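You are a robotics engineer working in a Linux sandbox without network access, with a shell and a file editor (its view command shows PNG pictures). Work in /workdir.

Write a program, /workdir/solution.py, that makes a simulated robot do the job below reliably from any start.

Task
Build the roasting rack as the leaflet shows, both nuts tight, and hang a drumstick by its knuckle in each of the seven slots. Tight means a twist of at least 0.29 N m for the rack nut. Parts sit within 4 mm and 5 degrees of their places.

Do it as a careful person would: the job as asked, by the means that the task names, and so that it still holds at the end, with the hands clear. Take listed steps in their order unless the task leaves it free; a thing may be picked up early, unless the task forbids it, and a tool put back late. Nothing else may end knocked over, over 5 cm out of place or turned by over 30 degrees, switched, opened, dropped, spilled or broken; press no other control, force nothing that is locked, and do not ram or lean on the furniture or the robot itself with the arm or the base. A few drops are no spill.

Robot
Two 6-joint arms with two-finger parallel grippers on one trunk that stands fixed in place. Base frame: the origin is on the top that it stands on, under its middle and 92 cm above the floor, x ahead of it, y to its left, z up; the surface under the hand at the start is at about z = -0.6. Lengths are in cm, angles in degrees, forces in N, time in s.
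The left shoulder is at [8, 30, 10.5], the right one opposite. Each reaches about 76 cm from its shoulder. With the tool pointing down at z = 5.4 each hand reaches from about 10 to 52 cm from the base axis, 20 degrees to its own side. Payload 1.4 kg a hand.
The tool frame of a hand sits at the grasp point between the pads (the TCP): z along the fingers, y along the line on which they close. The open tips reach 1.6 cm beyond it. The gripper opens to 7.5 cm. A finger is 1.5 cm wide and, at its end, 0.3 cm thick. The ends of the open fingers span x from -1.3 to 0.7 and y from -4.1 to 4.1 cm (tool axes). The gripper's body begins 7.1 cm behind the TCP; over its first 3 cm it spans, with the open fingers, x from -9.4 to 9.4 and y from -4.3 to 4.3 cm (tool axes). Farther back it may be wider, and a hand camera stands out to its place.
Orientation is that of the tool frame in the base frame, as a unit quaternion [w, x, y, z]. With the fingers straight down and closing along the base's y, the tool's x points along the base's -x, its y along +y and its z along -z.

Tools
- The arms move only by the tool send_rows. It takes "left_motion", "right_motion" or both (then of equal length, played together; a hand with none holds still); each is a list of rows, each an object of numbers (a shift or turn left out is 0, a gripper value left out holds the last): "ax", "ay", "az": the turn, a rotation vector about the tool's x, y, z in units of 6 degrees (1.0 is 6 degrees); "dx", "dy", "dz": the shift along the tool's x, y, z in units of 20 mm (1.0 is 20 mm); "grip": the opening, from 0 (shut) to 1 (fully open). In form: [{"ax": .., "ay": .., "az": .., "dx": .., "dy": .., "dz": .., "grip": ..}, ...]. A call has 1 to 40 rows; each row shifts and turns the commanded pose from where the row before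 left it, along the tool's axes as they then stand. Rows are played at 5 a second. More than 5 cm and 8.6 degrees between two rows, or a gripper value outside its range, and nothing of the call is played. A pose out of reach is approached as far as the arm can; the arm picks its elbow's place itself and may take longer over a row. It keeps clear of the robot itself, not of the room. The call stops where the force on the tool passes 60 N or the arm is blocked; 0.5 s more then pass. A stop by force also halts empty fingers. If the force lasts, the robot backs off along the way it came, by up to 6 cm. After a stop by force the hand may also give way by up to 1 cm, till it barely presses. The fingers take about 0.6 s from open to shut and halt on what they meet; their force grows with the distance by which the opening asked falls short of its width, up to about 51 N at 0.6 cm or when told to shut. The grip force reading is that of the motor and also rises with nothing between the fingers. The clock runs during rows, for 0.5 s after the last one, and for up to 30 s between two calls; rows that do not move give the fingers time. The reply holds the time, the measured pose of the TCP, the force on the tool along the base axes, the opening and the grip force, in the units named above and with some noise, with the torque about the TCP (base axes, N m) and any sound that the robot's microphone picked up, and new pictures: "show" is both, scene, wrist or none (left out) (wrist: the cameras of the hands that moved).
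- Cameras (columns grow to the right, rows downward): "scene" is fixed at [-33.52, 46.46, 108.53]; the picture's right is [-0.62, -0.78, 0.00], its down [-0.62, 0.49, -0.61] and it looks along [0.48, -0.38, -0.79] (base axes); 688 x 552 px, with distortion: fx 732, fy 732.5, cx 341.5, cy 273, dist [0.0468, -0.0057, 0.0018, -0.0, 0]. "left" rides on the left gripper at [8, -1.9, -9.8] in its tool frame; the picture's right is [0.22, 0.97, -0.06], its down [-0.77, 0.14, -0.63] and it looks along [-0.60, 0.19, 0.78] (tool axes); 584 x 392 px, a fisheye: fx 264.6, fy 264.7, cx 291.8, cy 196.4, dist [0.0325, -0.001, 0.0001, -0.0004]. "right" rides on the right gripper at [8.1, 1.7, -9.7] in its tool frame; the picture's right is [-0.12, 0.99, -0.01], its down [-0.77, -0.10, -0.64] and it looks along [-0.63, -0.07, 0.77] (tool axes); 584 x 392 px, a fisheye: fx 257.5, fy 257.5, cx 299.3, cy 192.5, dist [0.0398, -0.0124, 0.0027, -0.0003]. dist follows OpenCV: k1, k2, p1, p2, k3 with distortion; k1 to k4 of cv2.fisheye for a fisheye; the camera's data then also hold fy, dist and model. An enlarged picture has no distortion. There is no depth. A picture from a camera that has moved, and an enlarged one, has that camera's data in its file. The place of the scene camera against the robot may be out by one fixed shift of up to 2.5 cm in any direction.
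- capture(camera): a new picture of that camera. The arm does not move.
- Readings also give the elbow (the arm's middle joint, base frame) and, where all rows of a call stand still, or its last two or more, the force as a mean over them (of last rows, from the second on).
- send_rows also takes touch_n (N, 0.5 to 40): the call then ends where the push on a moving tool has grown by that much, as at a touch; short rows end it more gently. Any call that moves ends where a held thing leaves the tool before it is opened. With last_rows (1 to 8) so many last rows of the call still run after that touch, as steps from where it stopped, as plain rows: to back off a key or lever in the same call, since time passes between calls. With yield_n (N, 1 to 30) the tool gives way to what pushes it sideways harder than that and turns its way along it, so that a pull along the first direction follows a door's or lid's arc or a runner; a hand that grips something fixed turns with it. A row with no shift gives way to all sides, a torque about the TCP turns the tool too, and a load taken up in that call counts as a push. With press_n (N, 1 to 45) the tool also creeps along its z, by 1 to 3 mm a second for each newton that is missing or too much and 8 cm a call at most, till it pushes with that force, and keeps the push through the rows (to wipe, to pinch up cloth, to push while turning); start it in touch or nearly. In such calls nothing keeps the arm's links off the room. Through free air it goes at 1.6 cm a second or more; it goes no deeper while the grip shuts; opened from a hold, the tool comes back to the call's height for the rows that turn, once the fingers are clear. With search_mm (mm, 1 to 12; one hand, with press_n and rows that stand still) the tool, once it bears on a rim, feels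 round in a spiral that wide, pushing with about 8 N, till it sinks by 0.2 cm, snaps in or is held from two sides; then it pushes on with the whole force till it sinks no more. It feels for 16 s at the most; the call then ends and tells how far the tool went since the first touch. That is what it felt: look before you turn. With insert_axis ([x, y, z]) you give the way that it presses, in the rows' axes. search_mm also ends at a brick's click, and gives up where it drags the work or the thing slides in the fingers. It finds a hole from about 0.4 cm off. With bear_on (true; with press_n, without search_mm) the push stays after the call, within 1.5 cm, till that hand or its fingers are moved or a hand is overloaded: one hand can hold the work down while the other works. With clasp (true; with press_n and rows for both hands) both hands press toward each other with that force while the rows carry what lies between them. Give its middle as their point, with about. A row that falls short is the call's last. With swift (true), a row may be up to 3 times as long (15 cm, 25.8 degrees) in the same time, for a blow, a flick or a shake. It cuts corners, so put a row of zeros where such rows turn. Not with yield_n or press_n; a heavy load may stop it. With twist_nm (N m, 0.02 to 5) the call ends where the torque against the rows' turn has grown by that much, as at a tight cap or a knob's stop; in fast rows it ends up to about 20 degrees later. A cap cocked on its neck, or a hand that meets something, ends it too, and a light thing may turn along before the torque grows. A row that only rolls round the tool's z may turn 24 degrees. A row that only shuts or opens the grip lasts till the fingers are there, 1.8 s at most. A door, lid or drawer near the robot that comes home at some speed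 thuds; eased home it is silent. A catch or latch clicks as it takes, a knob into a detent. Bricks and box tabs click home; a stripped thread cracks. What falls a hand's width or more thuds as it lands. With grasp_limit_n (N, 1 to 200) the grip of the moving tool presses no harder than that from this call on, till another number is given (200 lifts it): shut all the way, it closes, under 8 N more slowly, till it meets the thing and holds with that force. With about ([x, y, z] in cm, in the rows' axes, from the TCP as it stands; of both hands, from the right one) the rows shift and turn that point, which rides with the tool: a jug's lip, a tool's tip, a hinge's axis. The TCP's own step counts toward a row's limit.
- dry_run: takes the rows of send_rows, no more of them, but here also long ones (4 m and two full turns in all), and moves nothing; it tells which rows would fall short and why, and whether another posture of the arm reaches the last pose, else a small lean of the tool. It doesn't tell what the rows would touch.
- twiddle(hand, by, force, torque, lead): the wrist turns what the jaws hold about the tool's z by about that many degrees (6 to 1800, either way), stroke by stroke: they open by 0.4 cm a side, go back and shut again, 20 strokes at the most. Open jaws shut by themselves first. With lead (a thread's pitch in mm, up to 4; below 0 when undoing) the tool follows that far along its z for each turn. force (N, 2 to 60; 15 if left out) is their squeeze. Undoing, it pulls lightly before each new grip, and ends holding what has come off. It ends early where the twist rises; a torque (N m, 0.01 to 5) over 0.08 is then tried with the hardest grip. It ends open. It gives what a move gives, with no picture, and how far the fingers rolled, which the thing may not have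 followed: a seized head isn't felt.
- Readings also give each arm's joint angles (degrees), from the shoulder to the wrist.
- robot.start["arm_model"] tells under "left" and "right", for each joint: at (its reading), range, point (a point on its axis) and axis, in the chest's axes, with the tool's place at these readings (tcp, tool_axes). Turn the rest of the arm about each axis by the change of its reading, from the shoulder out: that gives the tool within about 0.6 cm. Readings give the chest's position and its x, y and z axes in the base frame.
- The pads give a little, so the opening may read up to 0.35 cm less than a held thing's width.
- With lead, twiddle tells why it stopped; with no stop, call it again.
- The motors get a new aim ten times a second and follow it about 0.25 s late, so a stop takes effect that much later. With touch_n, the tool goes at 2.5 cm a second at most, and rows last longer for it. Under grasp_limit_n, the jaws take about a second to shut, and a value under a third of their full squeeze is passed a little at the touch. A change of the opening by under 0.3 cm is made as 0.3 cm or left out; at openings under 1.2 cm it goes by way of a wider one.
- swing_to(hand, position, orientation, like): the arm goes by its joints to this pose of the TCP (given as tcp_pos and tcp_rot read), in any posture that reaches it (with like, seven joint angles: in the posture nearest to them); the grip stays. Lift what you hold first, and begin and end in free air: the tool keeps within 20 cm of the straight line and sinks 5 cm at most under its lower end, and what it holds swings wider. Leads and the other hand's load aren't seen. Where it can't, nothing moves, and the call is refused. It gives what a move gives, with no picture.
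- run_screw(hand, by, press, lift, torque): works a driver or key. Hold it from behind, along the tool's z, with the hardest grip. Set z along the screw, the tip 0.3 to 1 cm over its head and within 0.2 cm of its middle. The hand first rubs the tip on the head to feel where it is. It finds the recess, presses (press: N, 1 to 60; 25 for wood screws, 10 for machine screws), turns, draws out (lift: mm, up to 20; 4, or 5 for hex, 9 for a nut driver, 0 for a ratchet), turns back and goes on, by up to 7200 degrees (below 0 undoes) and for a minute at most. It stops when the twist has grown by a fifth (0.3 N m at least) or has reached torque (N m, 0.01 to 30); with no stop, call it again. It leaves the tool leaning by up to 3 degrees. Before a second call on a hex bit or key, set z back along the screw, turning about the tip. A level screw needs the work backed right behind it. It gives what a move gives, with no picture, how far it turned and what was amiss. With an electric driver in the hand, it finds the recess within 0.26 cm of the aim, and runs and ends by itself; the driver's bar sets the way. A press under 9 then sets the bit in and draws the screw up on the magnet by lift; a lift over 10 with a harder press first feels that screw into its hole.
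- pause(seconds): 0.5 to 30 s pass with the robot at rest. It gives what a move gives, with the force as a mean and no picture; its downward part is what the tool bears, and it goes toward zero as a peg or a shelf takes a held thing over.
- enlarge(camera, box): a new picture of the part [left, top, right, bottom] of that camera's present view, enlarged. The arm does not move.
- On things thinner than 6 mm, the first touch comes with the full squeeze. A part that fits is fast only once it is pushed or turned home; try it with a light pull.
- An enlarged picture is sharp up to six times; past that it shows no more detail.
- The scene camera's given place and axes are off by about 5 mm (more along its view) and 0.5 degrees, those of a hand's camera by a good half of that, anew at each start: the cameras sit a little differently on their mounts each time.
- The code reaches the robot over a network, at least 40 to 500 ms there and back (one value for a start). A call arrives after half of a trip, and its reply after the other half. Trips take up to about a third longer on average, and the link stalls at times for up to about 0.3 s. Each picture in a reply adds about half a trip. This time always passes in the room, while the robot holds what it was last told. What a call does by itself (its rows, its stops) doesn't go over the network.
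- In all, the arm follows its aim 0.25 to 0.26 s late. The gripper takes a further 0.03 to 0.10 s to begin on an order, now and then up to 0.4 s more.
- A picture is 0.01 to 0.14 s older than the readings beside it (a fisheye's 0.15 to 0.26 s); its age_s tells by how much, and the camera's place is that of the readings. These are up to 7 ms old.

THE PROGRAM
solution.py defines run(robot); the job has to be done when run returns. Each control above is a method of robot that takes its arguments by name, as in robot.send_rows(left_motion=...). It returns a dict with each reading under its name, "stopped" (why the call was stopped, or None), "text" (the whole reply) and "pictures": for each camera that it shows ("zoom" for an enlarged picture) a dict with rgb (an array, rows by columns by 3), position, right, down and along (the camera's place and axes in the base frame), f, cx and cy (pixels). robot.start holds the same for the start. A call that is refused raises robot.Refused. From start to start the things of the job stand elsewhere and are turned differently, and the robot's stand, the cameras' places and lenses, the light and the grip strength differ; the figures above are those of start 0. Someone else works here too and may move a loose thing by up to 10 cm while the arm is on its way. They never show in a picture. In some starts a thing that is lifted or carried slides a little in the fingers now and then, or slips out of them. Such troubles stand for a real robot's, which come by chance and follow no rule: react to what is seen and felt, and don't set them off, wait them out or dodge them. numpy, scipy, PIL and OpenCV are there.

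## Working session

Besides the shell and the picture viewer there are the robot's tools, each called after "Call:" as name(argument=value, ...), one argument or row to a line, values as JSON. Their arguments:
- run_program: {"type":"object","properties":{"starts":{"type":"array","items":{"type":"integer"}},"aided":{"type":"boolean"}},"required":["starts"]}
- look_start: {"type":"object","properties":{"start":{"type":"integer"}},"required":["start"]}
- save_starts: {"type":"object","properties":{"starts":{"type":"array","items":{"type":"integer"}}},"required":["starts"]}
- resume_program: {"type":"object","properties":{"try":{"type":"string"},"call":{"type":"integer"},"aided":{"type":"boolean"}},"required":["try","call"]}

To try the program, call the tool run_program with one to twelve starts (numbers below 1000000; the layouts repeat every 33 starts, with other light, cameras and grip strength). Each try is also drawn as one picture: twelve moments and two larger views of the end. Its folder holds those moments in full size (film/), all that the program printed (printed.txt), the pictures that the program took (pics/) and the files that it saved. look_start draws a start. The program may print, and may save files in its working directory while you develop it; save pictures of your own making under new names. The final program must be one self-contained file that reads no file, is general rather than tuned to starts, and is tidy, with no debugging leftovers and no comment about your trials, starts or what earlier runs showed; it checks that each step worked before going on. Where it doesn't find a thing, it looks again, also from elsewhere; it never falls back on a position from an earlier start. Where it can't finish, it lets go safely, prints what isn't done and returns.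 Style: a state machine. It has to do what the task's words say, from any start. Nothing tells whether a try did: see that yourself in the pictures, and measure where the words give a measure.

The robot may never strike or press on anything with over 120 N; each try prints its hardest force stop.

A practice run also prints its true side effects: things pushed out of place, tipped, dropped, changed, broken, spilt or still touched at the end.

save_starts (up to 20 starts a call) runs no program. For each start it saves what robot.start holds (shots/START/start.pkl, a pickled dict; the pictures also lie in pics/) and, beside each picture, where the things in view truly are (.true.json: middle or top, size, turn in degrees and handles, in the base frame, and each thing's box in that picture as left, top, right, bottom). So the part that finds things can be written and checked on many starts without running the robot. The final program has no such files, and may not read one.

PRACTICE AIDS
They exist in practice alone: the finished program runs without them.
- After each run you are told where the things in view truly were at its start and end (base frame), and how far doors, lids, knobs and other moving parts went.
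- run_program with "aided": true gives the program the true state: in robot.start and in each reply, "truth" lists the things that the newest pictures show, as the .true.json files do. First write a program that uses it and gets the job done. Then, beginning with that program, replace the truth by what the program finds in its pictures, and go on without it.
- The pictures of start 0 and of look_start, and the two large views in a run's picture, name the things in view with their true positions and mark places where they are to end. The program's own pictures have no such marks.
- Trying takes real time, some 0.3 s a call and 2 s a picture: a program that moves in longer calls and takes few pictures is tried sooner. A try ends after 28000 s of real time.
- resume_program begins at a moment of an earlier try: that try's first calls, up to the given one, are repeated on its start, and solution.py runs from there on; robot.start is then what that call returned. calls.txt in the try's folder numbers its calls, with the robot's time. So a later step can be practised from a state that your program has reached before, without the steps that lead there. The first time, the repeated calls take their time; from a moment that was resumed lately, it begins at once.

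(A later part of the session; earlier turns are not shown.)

Call:
run_program(
  starts=[134,136,139,109,113,120,125,127,131,115],
)

```text
start 134: the program ran to its end; ended at 1694 s after 1053 calls; force stops 0; side effects: none; picture: runs/038_start134/film.png
truly, at the start (base frame, cm): drip tray middle [18.0, -15.3, 1.3], turned -84.0 degrees; rack post middle [32.5, -1.7, 7.9], turned 9.0 degrees; rack post middle [35.9, -23.8, 7.9], turned 99.0 degrees; slotted rail middle [42.0, -11.7, 2.0], turned -87.0 degrees; chicken drumstick middle [14.9, 9.1, 2.2], turned -174.0 degrees; chicken drumstick middle [21.8, 9.9, 2.2], turned -174.0 degrees; chicken drumstick middle [28.7, 10.7, 2.2], turned -174.0 degrees; chicken drumstick middle [21.1, -43.1, 2.2], turned 1.0 degrees; chicken drumstick middle [28.0, -43.0, 2.2], turned 1.0 degrees; chicken drumstick middle [34.8, -43.0, 2.2], turned 1.0 degrees; chicken drumstick middle [41.6, -43.1, 2.0], turned 1.0 degrees; rack nut middle [32.1, -7.1, 1.5], turned 119.0 degrees; rack nut middle [34.1, -20.6, 1.5], turned -119.0 degrees; kettle lid middle [36.6, 35.8, 21.3], turned to -0.0 degrees (shut 0.0, open 82.0); kettle middle [36.6, 33.0, 11.2], turned -89.0 degrees; long chicken board middle [31.3, -41.3, 0.2], turned -68.0 degrees
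truly, at the end (base frame, cm): drip tray middle [18.1, -15.4, 1.3], turned -84.0 degrees; rack post middle [16.9, -3.7, 7.5], turned 3.0 degrees; slotted rail middle [18.1, -15.4, 13.5], turned -84.0 degrees; chicken drumstick middle [15.9, -12.2, 9.2], turned 147.0 degrees; chicken drumstick middle [16.7, -17.8, 9.2], turned 113.0 degrees; chicken drumstick middle [19.2, -9.6, 9.2], turned 122.0 degrees; chicken drumstick middle [15.3, -7.4, 9.2], turned 111.0 degrees; chicken drumstick middle [19.9, -15.2, 9.2], turned 96.0 degrees; chicken drumstick middle [17.2, -23.9, 9.2], turned 111.0 degrees; chicken drumstick middle [20.4, -20.9, 9.2], turned 111.0 degrees; rack nut middle [16.8, -3.7, 14.5], turned -164.0 degrees; rack nut middle [19.2, -27.2, 14.5], turned -28.0 degrees; kettle lid middle [36.6, 35.8, 21.3], turned to -0.0 degrees (shut 0.0, open 82.0); kettle middle [36.6, 33.0, 11.2], turned -89.0 degrees; kettle switch middle [27.0, 30.3, 3.7], turned to 0.0 degrees (shut 0.0, open 14.0); kettle base middle [36.2, 35.8, 1.0], turned -85.0 degrees
truly, parts that move: kettle lid turns from 0 (shut) to 82 (open) degrees: -0 at the start, -0 to -0 on the way, -0 at the end; kettle switch turns from 0 (shut) to 14 (open) degrees: 0 at the start, 0 to 0 on the way, 0 at the end; front left burner knob turns from 0 (shut) to 180 (open) degrees: 0 at the start, 0 to 0 on the way, 0 at the end
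Done: the rack is built and loaded.

start 136: the program ran to its end; ended at 2105 s after 1336 calls; force stops 0; side effects: none; picture: runs/038_start136/film.png
truly, at the start (base frame, cm): drip tray middle [24.7, -3.7, 0.8], turned -96.0 degrees; rack post middle [38.2, 8.1, 7.4], turned 88.0 degrees; rack post middle [37.6, -14.5, 7.4], turned -90.0 degrees; slotted rail middle [45.7, -3.1, 1.4], turned 78.0 degrees; chicken drumstick middle [26.7, 23.7, 1.8], turned -10.0 degrees; chicken drumstick middle [34.4, 22.1, 1.8], turned -2.0 degrees; chicken drumstick middle [43.1, 19.6, 1.8], turned -1.0 degrees; chicken drumstick middle [22.4, -27.2, 1.7], turned -179.0 degrees; chicken drumstick middle [28.6, -28.6, 1.7], turned 10.0 degrees; chicken drumstick middle [35.3, -29.5, 1.7], turned 14.0 degrees; chicken drumstick middle [45.0, -28.6, 1.7], turned 175.0 degrees; rack nut middle [40.1, 3.4, 0.9], turned 6.0 degrees; rack nut middle [38.7, -8.9, 0.9], turned -128.0 degrees; kettle switch middle [42.2, 39.2, 3.1], turned to 0.0 degrees (shut 0.0, open 14.0); long chicken board middle [33.0, -28.5, -0.3], turned -90.0 degrees; short chicken board middle [34.1, 21.0, -0.3], turned -97.0 degrees
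truly, at the end (base frame, cm): drip tray middle [24.8, -3.8, 0.8], turned -97.0 degrees; rack post middle [26.1, 8.0, 7.0], turned -9.0 degrees; rack post middle [23.3, -15.6, 7.0], turned -99.0 degrees; slotted rail middle [24.7, -3.7, 13.1], turned -97.0 degrees; chicken drumstick middle [23.2, -0.6, 8.7], turned 70.0 degrees; chicken drumstick middle [27.3, 1.7, 8.7], turned 84.0 degrees; chicken drumstick middle [23.7, 5.0, 8.7], turned 96.0 degrees; chicken drumstick middle [26.8, -4.0, 8.7], turned 99.0 degrees; chicken drumstick middle [22.3, -6.3, 8.7], turned 98.0 degrees; chicken drumstick middle [21.7, -11.9, 8.7], turned 68.0 degrees; chicken drumstick middle [25.5, -9.5, 8.7], turned 134.0 degrees; rack nut middle [23.3, -15.6, 14.0], turned -150.0 degrees; rack nut middle [26.1, 8.0, 14.0], turned 142.0 degrees; kettle lid middle [52.5, 43.1, 20.8], turned to -0.0 degrees (shut 0.0, open 82.0); front left burner knob middle [19.1, -49.2, 0.1], turned to 0.0 degrees (shut 0.0, open 180.0); kettle switch middle [42.2, 39.2, 3.1], turned to 0.0 degrees (shut 0.0, open 14.0)
truly, parts that move: kettle switch turns from 0 (shut) to 14 (open) degrees: 0 at the start, 0 to 0 on the way, 0 at the end; kettle lid turns from 0 (shut) to 82 (open) degrees: -0 at the start, -0 to -0 on the way, -0 at the end; front left burner knob turns from 0 (shut) to 180 (open) degrees: 0 at the start, 0 to 0 on the way, 0 at the end; back left burner knob turns from 0 (shut) to 180 (open) degrees: 0 at the start, 0 to 0 on the way, 0 at the end; top left unit drawer slides from 0 (shut) to 475 (open) mm: 0 at the start, 0 to 0 on the way, 0 at the end
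fit_nut: the nut is not where it was
reseat_drumstick: the fingers have missed the knuckle
Done: the rack is built and loaded.

start 139: the program did not end by itself; ended at 171 s after 61 calls; force stops 0; side effects: none; picture: runs/038_start139/film.png
truly, at the start (base frame, cm): drip tray middle [21.5, -11.8, 1.2], turned -90.0 degrees; rack post middle [33.7, 0.8, 8.5], turned -91.0 degrees; rack post middle [33.9, -23.7, 8.5], turned -1.0 degrees; slotted rail middle [42.5, -11.7, 1.9], turned 79.0 degrees; chicken drumstick middle [25.8, 13.8, 2.2], turned -175.0 degrees; chicken drumstick middle [33.1, 14.4, 2.2], turned -175.0 degrees; chicken drumstick middle [19.3, -37.6, 2.2], turned 0.0 degrees; chicken drumstick middle [26.1, -37.6, 2.2], turned 0.0 degrees; chicken drumstick middle [32.9, -37.6, 2.2], turned 0.0 degrees; chicken drumstick middle [39.7, -37.6, 2.2], turned 0.0 degrees; rack nut middle [33.5, -3.3, 1.4], turned 50.0 degrees; rack nut middle [35.2, -16.3, 1.4], turned 75.0 degrees; long chicken board middle [29.5, -37.7, 0.0], turned -90.0 degrees; kettle middle [38.6, 35.6, 11.0], turned -88.0 degrees; kettle lid middle [38.5, 38.4, 21.1], turned to -0.0 degrees (shut 0.0, open 82.0); kettle base middle [38.5, 38.7, 0.8], turned -88.0 degrees
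truly, at the end (base frame, cm): drip tray middle [21.5, -11.8, 1.2], turned -90.0 degrees; rack post middle [33.7, 0.8, 8.5], turned -91.0 degrees; rack post middle [33.9, -23.7, 8.5], turned -1.0 degrees; slotted rail middle [42.5, -11.7, 1.9], turned 79.0 degrees; chicken drumstick middle [18.6, 13.2, 2.2], turned -175.0 degrees; chicken drumstick middle [25.8, 13.8, 2.2], turned -175.0 degrees; chicken drumstick middle [33.1, 14.4, 2.2], turned -175.0 degrees; chicken drumstick middle [19.3, -37.6, 2.2], turned 0.0 degrees; chicken drumstick middle [26.1, -37.6, 2.2], turned 0.0 degrees; chicken drumstick middle [32.9, -37.6, 2.2], turned 0.0 degrees; chicken drumstick middle [39.7, -37.6, 2.2], turned 0.0 degrees; rack nut middle [33.5, -3.3, 1.4], turned 50.0 degrees; rack nut middle [35.2, -16.3, 1.4], turned 75.0 degrees; rack parts board middle [38.6, -11.4, 1.1], turned -90.0 degrees; long chicken board middle [29.5, -37.7, 0.0], turned -90.0 degrees; short chicken board middle [25.8, 13.9, 0.0], turned -85.0 degrees
truly, parts that move: kettle lid turns from 0 (shut) to 82 (open) degrees: -0 at the start, -0 to -0 on the way, -0 at the end; kettle switch turns from 0 (shut) to 14 (open) degrees: 0 at the start, 0 to 0 on the way, 0 at the end; front left burner knob turns from 0 (shut) to 180 (open) degrees: 0 at the start, 0 to 0 on the way, 0 at the end

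start 109: the program ran to its end; ended at 1573 s after 990 calls; force stops 0; side effects: none; picture: runs/038_start109/film.png
truly, at the start (base frame, cm): drip tray middle [25.1, -3.5, 1.3], turned -90.0 degrees; rack post middle [38.7, 6.2, 7.6], turned 91.0 degrees; rack post middle [38.9, -15.1, 7.6], turned 91.0 degrees; slotted rail middle [46.0, -4.2, 1.9], turned 91.0 degrees; chicken drumstick middle [27.0, 20.5, 2.2], turned -21.0 degrees; chicken drumstick middle [34.9, 21.5, 2.2], turned 7.0 degrees; chicken drumstick middle [41.3, 20.3, 2.2], turned -4.0 degrees; chicken drumstick middle [27.0, -27.2, 2.2], turned 45.0 degrees; chicken drumstick middle [34.2, -29.3, 2.2], turned 2.0 degrees; chicken drumstick middle [38.9, -30.0, 2.2], turned 178.0 degrees; chicken drumstick middle [45.5, -29.2, 2.2], turned -146.0 degrees; rack nut middle [40.7, 2.1, 1.4], turned 140.0 degrees; rack nut middle [40.5, -11.8, 1.4], turned 63.0 degrees; long chicken board middle [36.0, -30.0, 0.2], turned -92.0 degrees; short chicken board middle [33.8, 21.7, 0.3], turned -92.0 degrees; kettle switch middle [38.4, 40.5, 3.7], turned to 0.0 degrees (shut 0.0, open 14.0)
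truly, at the end (base frame, cm): drip tray middle [25.1, -3.6, 1.3], turned -90.0 degrees; rack post middle [25.1, 7.6, 7.2], turned -1.0 degrees; rack post middle [25.0, -14.7, 7.2], turned 89.0 degrees; slotted rail middle [25.0, -3.6, 12.9], turned -90.0 degrees; chicken drumstick middle [26.7, 1.8, 8.8], turned 89.0 degrees; chicken drumstick middle [24.0, -0.9, 8.8], turned 89.0 degrees; chicken drumstick middle [23.5, 4.6, 8.8], turned 91.0 degrees; chicken drumstick middle [26.7, -3.5, 8.8], turned 89.0 degrees; chicken drumstick middle [23.4, -11.6, 8.7], turned 104.0 degrees; chicken drumstick middle [23.2, -6.2, 8.8], turned 119.0 degrees; chicken drumstick middle [26.7, -8.9, 8.7], turned 105.0 degrees; rack nut middle [25.1, 7.6, 13.8], turned -144.0 degrees; rack nut middle [25.0, -14.7, 13.8], turned -122.0 degrees; kettle lid middle [48.3, 45.3, 21.3], turned to -0.0 degrees (shut 0.0, open 82.0); kettle switch middle [38.4, 40.5, 3.7], turned to 0.0 degrees (shut 0.0, open 14.0); front left burner knob middle [24.3, -49.8, 0.6], turned to 0.0 degrees (shut 0.0, open 180.0)
truly, parts that move: kettle switch turns from 0 (shut) to 14 (open) degrees: 0 at the start, 0 to 0 on the way, 0 at the end; kettle lid turns from 0 (shut) to 82 (open) degrees: -0 at the start, -0 to -0 on the way, -0 at the end; front left burner knob turns from 0 (shut) to 180 (open) degrees: 0 at the start, 0 to 0 on the way, 0 at the end; top left unit drawer slides from 0 (shut) to 475 (open) mm: 0 at the start, 0 to 0 on the way, 0 at the end; back left burner knob turns from 0 (shut) to 180 (open) degrees: 0 at the start, 0 to 0 on the way, 0 at the end; dial turns from 0 (shut) to 355 (open) degrees: 0 at the start, 0 to 0 on the way, 0 at the end
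Done: the rack is built and loaded.

start 113: the program ran to its end; ended at 1524 s after 998 calls; force stops 0; side effects: none; picture: runs/038_start113/film.png
truly, at the start (base frame, cm): drip tray middle [27.1, -11.1, 0.5], turned -79.0 degrees; rack post middle [36.5, 2.1, 7.3], turned 106.0 degrees; rack post middle [42.8, -19.7, 7.3], turned 106.0 degrees; slotted rail middle [46.9, -6.8, 1.2], turned -77.0 degrees; chicken drumstick middle [18.5, 11.9, 1.5], turned 5.0 degrees; chicken drumstick middle [24.2, 14.1, 1.5], turned -164.0 degrees; chicken drumstick middle [29.4, 14.5, 1.5], turned -162.0 degrees; chicken drumstick middle [28.9, -36.2, 1.5], turned -18.0 degrees; chicken drumstick middle [37.7, -33.6, 1.5], turned 178.0 degrees; chicken drumstick middle [43.6, -34.1, 1.5], turned -177.0 degrees; chicken drumstick middle [48.7, -33.0, 1.5], turned -3.0 degrees; rack nut middle [40.0, -1.6, 0.7], turned 127.0 degrees; rack nut middle [39.3, -11.1, 0.7], turned -89.0 degrees; kettle middle [35.6, 37.6, 10.4], turned -78.0 degrees; long chicken board middle [40.4, -34.3, -0.5], turned -87.0 degrees; kettle lid middle [35.1, 40.3, 20.5], turned to -0.0 degrees (shut 0.0, open 82.0)
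truly, at the end (base frame, cm): drip tray middle [27.1, -11.2, 0.5], turned -79.0 degrees; rack post middle [24.9, 0.6, 6.9], turned 99.0 degrees; rack post middle [29.3, -23.0, 6.9], turned 101.0 degrees; slotted rail middle [27.1, -11.2, 12.9], turned -80.0 degrees; chicken drumstick middle [28.9, -10.9, 8.5], turned -65.0 degrees; chicken drumstick middle [24.0, -3.0, 8.5], turned -108.0 degrees; chicken drumstick middle [28.0, -5.2, 8.5], turned 85.0 degrees; chicken drumstick middle [25.9, -14.3, 8.5], turned 101.0 degrees; chicken drumstick middle [26.9, -19.9, 8.5], turned -65.0 degrees; chicken drumstick middle [24.8, -8.7, 8.5], turned -92.0 degrees; chicken drumstick middle [29.9, -16.5, 8.5], turned 115.0 degrees; rack nut middle [29.3, -23.0, 13.9], turned -97.0 degrees; rack nut middle [24.9, 0.6, 13.9], turned 86.0 degrees; kettle lid middle [35.1, 40.3, 20.5], turned to -0.0 degrees (shut 0.0, open 82.0); kettle middle [35.6, 37.6, 10.4], turned -78.0 degrees; kettle switch middle [26.6, 33.2, 2.9], turned to 0.0 degrees (shut 0.0, open 14.0)
truly, parts that move: kettle lid turns from 0 (shut) to 82 (open) degrees: -0 at the start, -0 to -0 on the way, -0 at the end; kettle switch turns from 0 (shut) to 14 (open) degrees: 0 at the start, 0 to 0 on the way, 0 at the end; front left burner knob turns from 0 (shut) to 180 (open) degrees: 0 at the start, 0 to 0 on the way, 0 at the end
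Done: the rack is built and loaded.

start 120: the program ran to its end; ended at 1515 s after 1001 calls; force stops 0; side effects: none; picture: runs/038_start120/film.png
truly, at the start (base frame, cm): drip tray middle [27.0, -7.5, 0.5], turned -75.0 degrees; rack post middle [42.8, 10.0, 7.3], turned 94.0 degrees; rack post middle [44.3, -12.8, 7.3], turned -85.0 degrees; slotted rail middle [51.1, -0.5, 1.1], turned 86.0 degrees; chicken drumstick middle [19.4, 18.4, 1.5], turned -1.0 degrees; chicken drumstick middle [26.9, 17.5, 1.5], turned 13.0 degrees; chicken drumstick middle [34.3, 19.4, 1.5], turned -3.0 degrees; chicken drumstick middle [32.8, -32.6, 1.5], turned 161.0 degrees; chicken drumstick middle [38.3, -32.7, 1.5], turned -28.0 degrees; chicken drumstick middle [45.0, -29.3, 1.5], turned -177.0 degrees; chicken drumstick middle [52.1, -28.8, 1.5], turned 28.0 degrees; rack nut middle [45.5, 4.0, 0.6], turned -37.0 degrees; rack nut middle [43.3, -9.5, 0.6], turned -24.0 degrees; long chicken board middle [43.2, -30.1, -0.6], turned -76.0 degrees; short chicken board middle [26.8, 18.6, -0.6], turned -80.0 degrees; kettle switch middle [28.7, 38.6, 2.8], turned to 0.0 degrees (shut 0.0, open 14.0)
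truly, at the end (base frame, cm): drip tray middle [27.0, -7.5, 0.5], turned -75.0 degrees; rack post middle [23.9, 4.2, 6.9], turned 13.0 degrees; rack post middle [30.1, -19.2, 6.9], turned -75.0 degrees; slotted rail middle [27.0, -7.5, 13.0], turned -76.0 degrees; chicken drumstick middle [24.4, -5.1, 8.5], turned 90.0 degrees; chicken drumstick middle [27.3, -1.5, 8.5], turned 91.0 degrees; chicken drumstick middle [23.2, 0.4, 8.5], turned 89.0 degrees; chicken drumstick middle [30.2, -12.7, 8.6], turned 69.0 degrees; chicken drumstick middle [28.9, -7.1, 8.5], turned 89.0 degrees; chicken drumstick middle [26.0, -10.7, 8.5], turned 95.0 degrees; chicken drumstick middle [27.4, -16.3, 8.5], turned 103.0 degrees; rack nut middle [23.9, 4.2, 14.0], turned 168.0 degrees; rack nut middle [30.1, -19.2, 14.0], turned 120.0 degrees; kettle lid middle [37.1, 45.8, 20.5], turned to -0.0 degrees (shut 0.0, open 82.0); kettle switch middle [28.7, 38.6, 2.8], turned to 0.0 degrees (shut 0.0, open 14.0); kettle middle [37.7, 43.1, 10.4], turned -78.0 degrees
truly, parts that move: kettle switch turns from 0 (shut) to 14 (open) degrees: 0 at the start, 0 to 0 on the way, 0 at the end; kettle lid turns from 0 (shut) to 82 (open) degrees: -0 at the start, -0 to -0 on the way, -0 at the end; front left burner knob turns from 0 (shut) to 180 (open) degrees: 0 at the start, 0 to 0 on the way, 0 at the end; top left unit drawer slides from 0 (shut) to 475 (open) mm: 0 at the start, 0 to 0 on the way, 0 at the end
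Done: the rack is built and loaded.

start 125: the program ran to its end; ended at 1786 s after 1044 calls; force stops 0; side effects: none; picture: runs/038_start125/film.png
truly, at the start (base frame, cm): drip tray middle [23.9, -20.5, 1.1], turned -80.0 degrees; rack post middle [36.5, -9.3, 7.6], turned 104.0 degrees; rack post middle [42.8, -29.8, 7.6], turned 110.0 degrees; slotted rail middle [45.8, -18.3, 1.7], turned -77.0 degrees; chicken drumstick middle [22.2, 6.5, 2.1], turned 16.0 degrees; chicken drumstick middle [27.6, 4.2, 2.1], turned 5.0 degrees; chicken drumstick middle [36.0, 9.7, 2.1], turned 29.0 degrees; chicken drumstick middle [27.0, -44.8, 2.1], turned 140.0 degrees; chicken drumstick middle [33.4, -45.5, 2.1], turned 177.0 degrees; chicken drumstick middle [41.4, -44.7, 2.1], turned -14.0 degrees; chicken drumstick middle [49.0, -43.8, 2.1], turned 170.0 degrees; rack nut middle [37.5, -14.2, 1.2], turned 8.0 degrees; rack nut middle [41.2, -22.8, 1.2], turned 10.0 degrees; rack parts board middle [43.0, -19.2, 1.0], turned -78.0 degrees; kettle lid middle [37.7, 34.1, 21.1], turned to -0.0 degrees (shut 0.0, open 82.0); long chicken board middle [37.9, -44.8, 0.1], turned -89.0 degrees
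truly, at the end (base frame, cm): drip tray middle [23.9, -20.6, 1.1], turned -80.0 degrees; rack post middle [25.9, -32.1, 7.2], turned 98.0 degrees; slotted rail middle [24.0, -20.7, 13.1], turned -81.0 degrees; chicken drumstick middle [20.7, -12.8, 8.8], turned 80.0 degrees; chicken drumstick middle [25.6, -20.4, 8.8], turned -66.0 degrees; chicken drumstick middle [24.7, -14.3, 8.9], turned 45.0 degrees; chicken drumstick middle [21.5, -18.3, 8.8], turned 114.0 degrees; chicken drumstick middle [22.5, -23.7, 8.8], turned 90.0 degrees; chicken drumstick middle [23.3, -29.2, 8.8], turned 141.0 degrees; chicken drumstick middle [26.7, -25.8, 8.8], turned 114.0 degrees; rack nut middle [22.0, -9.1, 14.1], turned -142.0 degrees; rack nut middle [25.9, -32.1, 14.1], turned -92.0 degrees; kettle lid middle [37.7, 34.1, 21.1], turned to -0.0 degrees (shut 0.0, open 82.0); kettle middle [38.1, 31.3, 11.0], turned -80.0 degrees; kettle switch middle [29.1, 27.2, 3.5], turned to 0.0 degrees (shut 0.0, open 14.0); kettle base middle [37.6, 34.4, 0.8], turned -80.0 degrees
truly, parts that move: kettle lid turns from 0 (shut) to 82 (open) degrees: -0 at the start, -0 to -0 on the way, -0 at the end; kettle switch turns from 0 (shut) to 14 (open) degrees: 0 at the start, 0 to 0 on the way, 0 at the end; front left burner knob turns from 0 (shut) to 180 (open) degrees: 0 at the start, 0 to 0 on the way, 0 at the end
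lay_rail: stopped in row 6 (right hand): the held thing left the tool; the commanded pose is now the measured one
Done: the rack is built and loaded.

start 127: the program ran to its end; ended at 1904 s after 1084 calls; force stops 0; side effects: none; picture: runs/038_start127/film.png
truly, at the start (base frame, cm): drip tray middle [22.7, -1.9, 1.2], turned -87.0 degrees; rack post middle [37.2, 9.9, 8.1], turned 96.0 degrees; rack post middle [41.8, -11.8, 8.1], turned 89.0 degrees; slotted rail middle [46.4, -1.1, 1.9], turned 98.0 degrees; chicken drumstick middle [24.1, 23.3, 2.2], turned 11.0 degrees; chicken drumstick middle [30.5, 22.4, 2.2], turned -179.0 degrees; chicken drumstick middle [37.5, 23.1, 2.2], turned 21.0 degrees; chicken drumstick middle [22.2, -28.2, 2.2], turned 13.0 degrees; chicken drumstick middle [30.8, -27.6, 2.2], turned 171.0 degrees; chicken drumstick middle [35.7, -28.4, 2.2], turned -179.0 degrees; chicken drumstick middle [42.5, -26.0, 2.2], turned -160.0 degrees; rack nut middle [37.8, 2.2, 1.3], turned -137.0 degrees; rack nut middle [38.0, -7.1, 1.3], turned 84.0 degrees; long chicken board middle [32.3, -27.0, 0.1], turned -85.0 degrees; short chicken board middle [29.2, 24.7, 0.1], turned -90.0 degrees; kettle switch middle [33.9, 43.5, 3.5], turned to 0.0 degrees (shut 0.0, open 14.0)
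truly, at the end (base frame, cm): drip tray middle [22.8, -1.9, 1.2], turned -87.0 degrees; rack post middle [22.1, 10.4, 7.7], turned 1.0 degrees; slotted rail middle [22.7, -1.8, 13.9], turned -87.0 degrees; chicken drumstick middle [24.3, 4.1, 9.4], turned 81.0 degrees; chicken drumstick middle [20.2, 6.8, 9.4], turned 44.0 degrees; chicken drumstick middle [20.6, 1.0, 9.4], turned 60.0 degrees; chicken drumstick middle [24.4, -1.8, 9.4], turned 108.0 degrees; chicken drumstick middle [24.8, -7.7, 9.4], turned 108.0 degrees; chicken drumstick middle [21.2, -10.8, 9.3], turned 108.0 degrees; chicken drumstick middle [20.9, -4.9, 9.3], turned 108.0 degrees; rack nut middle [23.3, -14.1, 14.9], turned 162.0 degrees; rack nut middle [22.0, 10.4, 14.9], turned 52.0 degrees; kettle lid middle [43.6, 48.9, 21.2], turned to -0.0 degrees (shut 0.0, open 82.0); kettle switch middle [33.9, 43.5, 3.5], turned to 0.0 degrees (shut 0.0, open 14.0); front left burner knob middle [24.2, -47.4, 0.4], turned to 0.0 degrees (shut 0.0, open 180.0); kettle middle [43.6, 46.1, 11.1], turned -89.0 degrees
truly, parts that move: kettle switch turns from 0 (shut) to 14 (open) degrees: 0 at the start, 0 to 0 on the way, 0 at the end; kettle lid turns from 0 (shut) to 82 (open) degrees: -0 at the start, -0 to -0 on the way, -0 at the end; front left burner knob turns from 0 (shut) to 180 (open) degrees: 0 at the start, 0 to 0 on the way, 0 at the end; back left burner knob turns from 0 (shut) to 180 (open) degrees: 0 at the start, 0 to 0 on the way, 0 at the end; dial turns from 0 (shut) to 355 (open) degrees: 0 at the start, 0 to 0 on the way, 0 at the end
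fit_nut: the nut is not where it was
Done: the rack is built and loaded.

start 131: the program ran to its end; ended at 1454 s after 981 calls; force stops 0; side effects: none; picture: runs/038_start131/film.png
truly, at the start (base frame, cm): drip tray middle [21.5, -32.5, 1.0], turned -97.0 degrees; rack post middle [34.6, -22.6, 8.1], turned 92.0 degrees; rack post middle [35.4, -46.6, 8.1], turned 92.0 degrees; slotted rail middle [43.2, -34.7, 1.7], turned -101.0 degrees; chicken drumstick middle [22.2, -6.5, 2.0], turned -3.0 degrees; chicken drumstick middle [28.3, -6.8, 2.0], turned -4.0 degrees; chicken drumstick middle [35.8, -5.6, 2.0], turned -33.0 degrees; chicken drumstick middle [17.8, -58.8, 1.9], turned 2.0 degrees; chicken drumstick middle [25.1, -58.5, 1.9], turned 2.0 degrees; chicken drumstick middle [32.3, -58.2, 1.9], turned 2.0 degrees; chicken drumstick middle [39.6, -58.0, 1.9], turned 2.0 degrees; rack nut middle [34.9, -29.7, 1.2], turned -180.0 degrees; rack nut middle [34.6, -33.8, 1.2], turned 43.0 degrees; rack parts board middle [39.7, -34.4, 0.9], turned -88.0 degrees; kettle lid middle [45.8, 16.8, 20.9], turned to -0.0 degrees (shut 0.0, open 82.0); kettle middle [45.3, 14.0, 10.8], turned -99.0 degrees
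truly, at the end (base frame, cm): drip tray middle [21.5, -32.5, 1.0], turned -97.0 degrees; rack post middle [20.0, -45.0, 7.7], turned 82.0 degrees; slotted rail middle [21.5, -32.5, 14.1], turned -96.0 degrees; chicken drumstick middle [23.9, -26.6, 9.5], turned -81.0 degrees; chicken drumstick middle [20.7, -22.6, 9.5], turned 26.0 degrees; chicken drumstick middle [23.5, -32.6, 9.5], turned -108.0 degrees; chicken drumstick middle [20.0, -29.3, 9.4], turned 99.0 degrees; chicken drumstick middle [19.4, -35.2, 9.5], turned 77.0 degrees; chicken drumstick middle [18.6, -41.4, 9.4], turned 9.0 degrees; chicken drumstick middle [22.7, -38.7, 9.5], turned 99.0 degrees; rack nut middle [23.0, -20.0, 15.2], turned 21.0 degrees; rack nut middle [20.0, -45.0, 15.2], turned 37.0 degrees; kettle lid middle [45.8, 16.8, 20.9], turned to -0.0 degrees (shut 0.0, open 82.0); kettle switch middle [35.4, 13.1, 3.2], turned to 0.0 degrees (shut 0.0, open 14.0); kettle middle [45.3, 14.0, 10.8], turned -99.0 degrees; long chicken board middle [31.0, -58.9, -0.2], turned -86.0 degrees
truly, parts that move: kettle lid turns from 0 (shut) to 82 (open) degrees: -0 at the start, -0 to -0 on the way, -0 at the end; kettle switch turns from 0 (shut) to 14 (open) degrees: 0 at the start, 0 to 0 on the way, 0 at the end; front left burner knob turns from 0 (shut) to 180 (open) degrees: 0 at the start, 0 to 0 on the way, 0 at the end; back left burner knob turns from 0 (shut) to 180 (open) degrees: 0 at the start, 0 to 0 on the way, 0 at the end; top left unit drawer slides from 0 (shut) to 475 (open) mm: 0 at the start, 0 to 0 on the way, 0 at the end; dial turns from 0 (shut) to 355 (open) degrees: 0 at the start, 0 to 0 on the way, 0 at the end
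Done: the rack is built and loaded.

start 115: the program ran to its end; ended at 1696 s after 1108 calls; force stops 0; side effects: none; picture: runs/038_start115/film.png
truly, at the start (base frame, cm): drip tray middle [20.5, -17.1, 1.3], turned -94.0 degrees; rack post middle [34.3, -5.5, 8.6], turned 85.0 degrees; rack post middle [32.1, -30.3, 8.6], turned 85.0 degrees; slotted rail middle [41.3, -18.4, 2.0], turned -103.0 degrees; chicken drumstick middle [22.5, 8.3, 2.3], turned 176.0 degrees; chicken drumstick middle [29.5, 7.9, 2.3], turned 176.0 degrees; chicken drumstick middle [36.6, 7.4, 2.3], turned 176.0 degrees; chicken drumstick middle [18.0, -44.4, 2.2], turned -2.0 degrees; chicken drumstick middle [24.9, -44.6, 2.2], turned -2.0 degrees; chicken drumstick middle [31.7, -44.8, 2.2], turned -2.0 degrees; chicken drumstick middle [38.6, -44.9, 2.2], turned -2.0 degrees; rack nut middle [33.8, -14.2, 1.4], turned 7.0 degrees; rack nut middle [32.4, -19.3, 1.4], turned 51.0 degrees; rack parts board middle [38.0, -18.3, 1.2], turned -95.0 degrees; long chicken board middle [31.0, -45.9, 0.0], turned -87.0 degrees; kettle switch middle [34.5, 26.5, 3.5], turned to 0.0 degrees (shut 0.0, open 14.0)
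truly, at the end (base frame, cm): drip tray middle [20.5, -17.4, 1.3], turned -94.0 degrees; rack post middle [19.7, -30.4, 8.2], turned 85.0 degrees; slotted rail middle [20.5, -17.4, 14.9], turned -94.0 degrees; chicken drumstick middle [18.0, -26.7, 10.0], turned 101.0 degrees; chicken drumstick middle [22.3, -17.7, 10.0], turned 101.0 degrees; chicken drumstick middle [22.9, -11.3, 10.0], turned 84.0 degrees; chicken drumstick middle [18.6, -14.2, 10.0], turned 130.0 degrees; chicken drumstick middle [18.1, -20.4, 10.0], turned 146.0 degrees; chicken drumstick middle [22.0, -23.8, 10.0], turned 115.0 degrees; chicken drumstick middle [19.4, -8.0, 10.0], turned 85.0 degrees; rack nut middle [19.6, -30.4, 15.9], turned 34.0 degrees; kettle lid middle [44.5, 31.1, 21.1], turned to -0.0 degrees (shut 0.0, open 82.0); kettle switch middle [34.5, 26.5, 3.5], turned to 0.0 degrees (shut 0.0, open 14.0); kettle middle [44.3, 28.3, 11.0], turned -93.0 degrees; long chicken board middle [31.0, -45.9, 0.0], turned -87.0 degrees; kettle base middle [44.5, 31.5, 0.8], turned -93.0 degrees
truly, parts that move: kettle switch turns from 0 (shut) to 14 (open) degrees: 0 at the start, 0 to 0 on the way, 0 at the end; kettle lid turns from 0 (shut) to 82 (open) degrees: -0 at the start, -0 to -0 on the way, -0 at the end; top left unit drawer slides from 0 (shut) to 475 (open) mm: 0 at the start, 0 to 0 on the way, 0 at the end; front left burner knob turns from 0 (shut) to 180 (open) degrees: 0 at the start, 0 to 0 on the way, 0 at the end
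Done: the rack is built and loaded.
```

```bash
cd /workdir; cp -r src src_ctx11_backup; ls runs/038_start139; cat runs/038_start139/printed.txt; tail -30 runs/038_start139/out.txt | cut -c1-220; tail -8 runs/038_start139/calls.txt | cut -c1-250
```

```text
calls.txt
ck_7.pkl
film
film.png
log.pkl
out.txt
pics
printed.txt
solution.py
[49] cand rail [ 39.63 -22.07   2.29] [-0.03 -0.01  1.  ] 0.31 0.47 0.31
[49] adopt rail [ 41.56 -12.94   2.36] [-0.02  0.01  1.  ] 0.52 0.82
[49] cand drumstick [32.49 18.27  2.23] [-0.06  0.99 -0.09] 0.56 0.94 0.56
[49] cand drumstick [ 24.34 -43.42   2.12] [-0.02 -0.99 -0.1 ] 0.54 0.84 0.54
[49] cand drumstick [25.23 17.84  2.22] [-0.06  0.99 -0.09] 0.54 0.92 0.54
[49] cand drumstick [17.94 17.41  2.21] [-0.06  0.99 -0.08] 0.53 0.87 0.53
[49] cand drumstick [ 31.16 -43.56   2.13] [-0.02 -0.99 -0.1 ] 0.52 0.84 0.52
[49] cand drumstick [ 37.99 -43.76   2.09] [-0.02 -0.99 -0.1 ] 0.50 0.80 0.50
[49] cand drumstick [ 17.54 -43.22   2.12] [-0.02 -1.   -0.1 ] 0.49 0.81 0.49
[49] cand drumstick [ 37.9  -28.22   2.54] [-0.03  1.   -0.06] 0.17 0.31 0.17
[49] cand drumstick [ 23.75 -29.15   1.36] [-0.1   0.99 -0.1 ] 0.16 0.28 0.16
[49] cand drumstick [20.48  2.88  2.24] [ 0.29 -0.95 -0.11] 0.16 0.28 0.16
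[49] cand drumstick [ 17.94 -28.42   0.97] [ 0.04  0.99 -0.14] 0.15 0.28 0.15
[49] cand drumstick [ 30.7  -28.83   1.96] [-0.09  0.99 -0.12] 0.14 0.25 0.14
[49] adopt drumstick [32.49 18.27  2.23] [-0.06  0.99 -0.09] 0.56 0.94
[49] adopt drumstick [ 24.34 -43.42   2.12] [-0.02 -0.99 -0.1 ] 0.54 0.84
[49] adopt drumstick [25.23 17.84  2.22] [-0.06  0.99 -0.09] 0.54 0.92
[49] adopt drumstick [17.94 17.41  2.21] [-0.06  0.99 -0.08] 0.53 0.87
[49] adopt drumstick [ 31.16 -43.56   2.13] [-0.02 -0.99 -0.1 ] 0.52 0.84
[49] adopt drumstick [ 37.99 -43.76   2.09] [-0.02 -0.99 -0.1 ] 0.50 0.80
[49] adopt drumstick [ 17.54 -43.22   2.12] [-0.02 -1.   -0.1 ] 0.49 0.81
[61] cand post [33.11 -0.12  0.83] [-0. -0.  1.] 0.44 0.70 0.44
[61] cand post [ 32.66 -24.79   0.74] [-0.  0.  1.] 0.40 0.72 0.40
[61] cand post [  9.96 -27.44   1.2 ] [ 0. -0.  1.] 0.19 0.38 0.11
[61] cand post [  9.29 -31.13   0.37] [ 0. -0.  1.] 0.18 0.34 0.08
[61] cand post [32.17 38.69 -0.07] [-0. -0.  1.] 0.15 0.26 -0.07
[61] cand post [38.39 30.35  0.56] [ 0. -0.  1.] 0.08 0.13 -0.09
[61] cand post [32.25 41.05  1.19] [ 0. -0.  1.] 0.11 0.20 -0.12
[61] adopt post [33.11 -0.12  0.86] [-0. -0.  1.] 0.44 0.70
[61] adopt post [ 32.66 -24.79   0.86] [-0.  0.  1.] 0.40 0.72
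54 156.3 s send_rows
55 159.1 s send_rows
56 159.2 s enlarge
57 159.4 s enlarge
58 162.3 s send_rows
59 170.3 s send_rows
60 170.4 s enlarge
61 170.6 s enlarge
```

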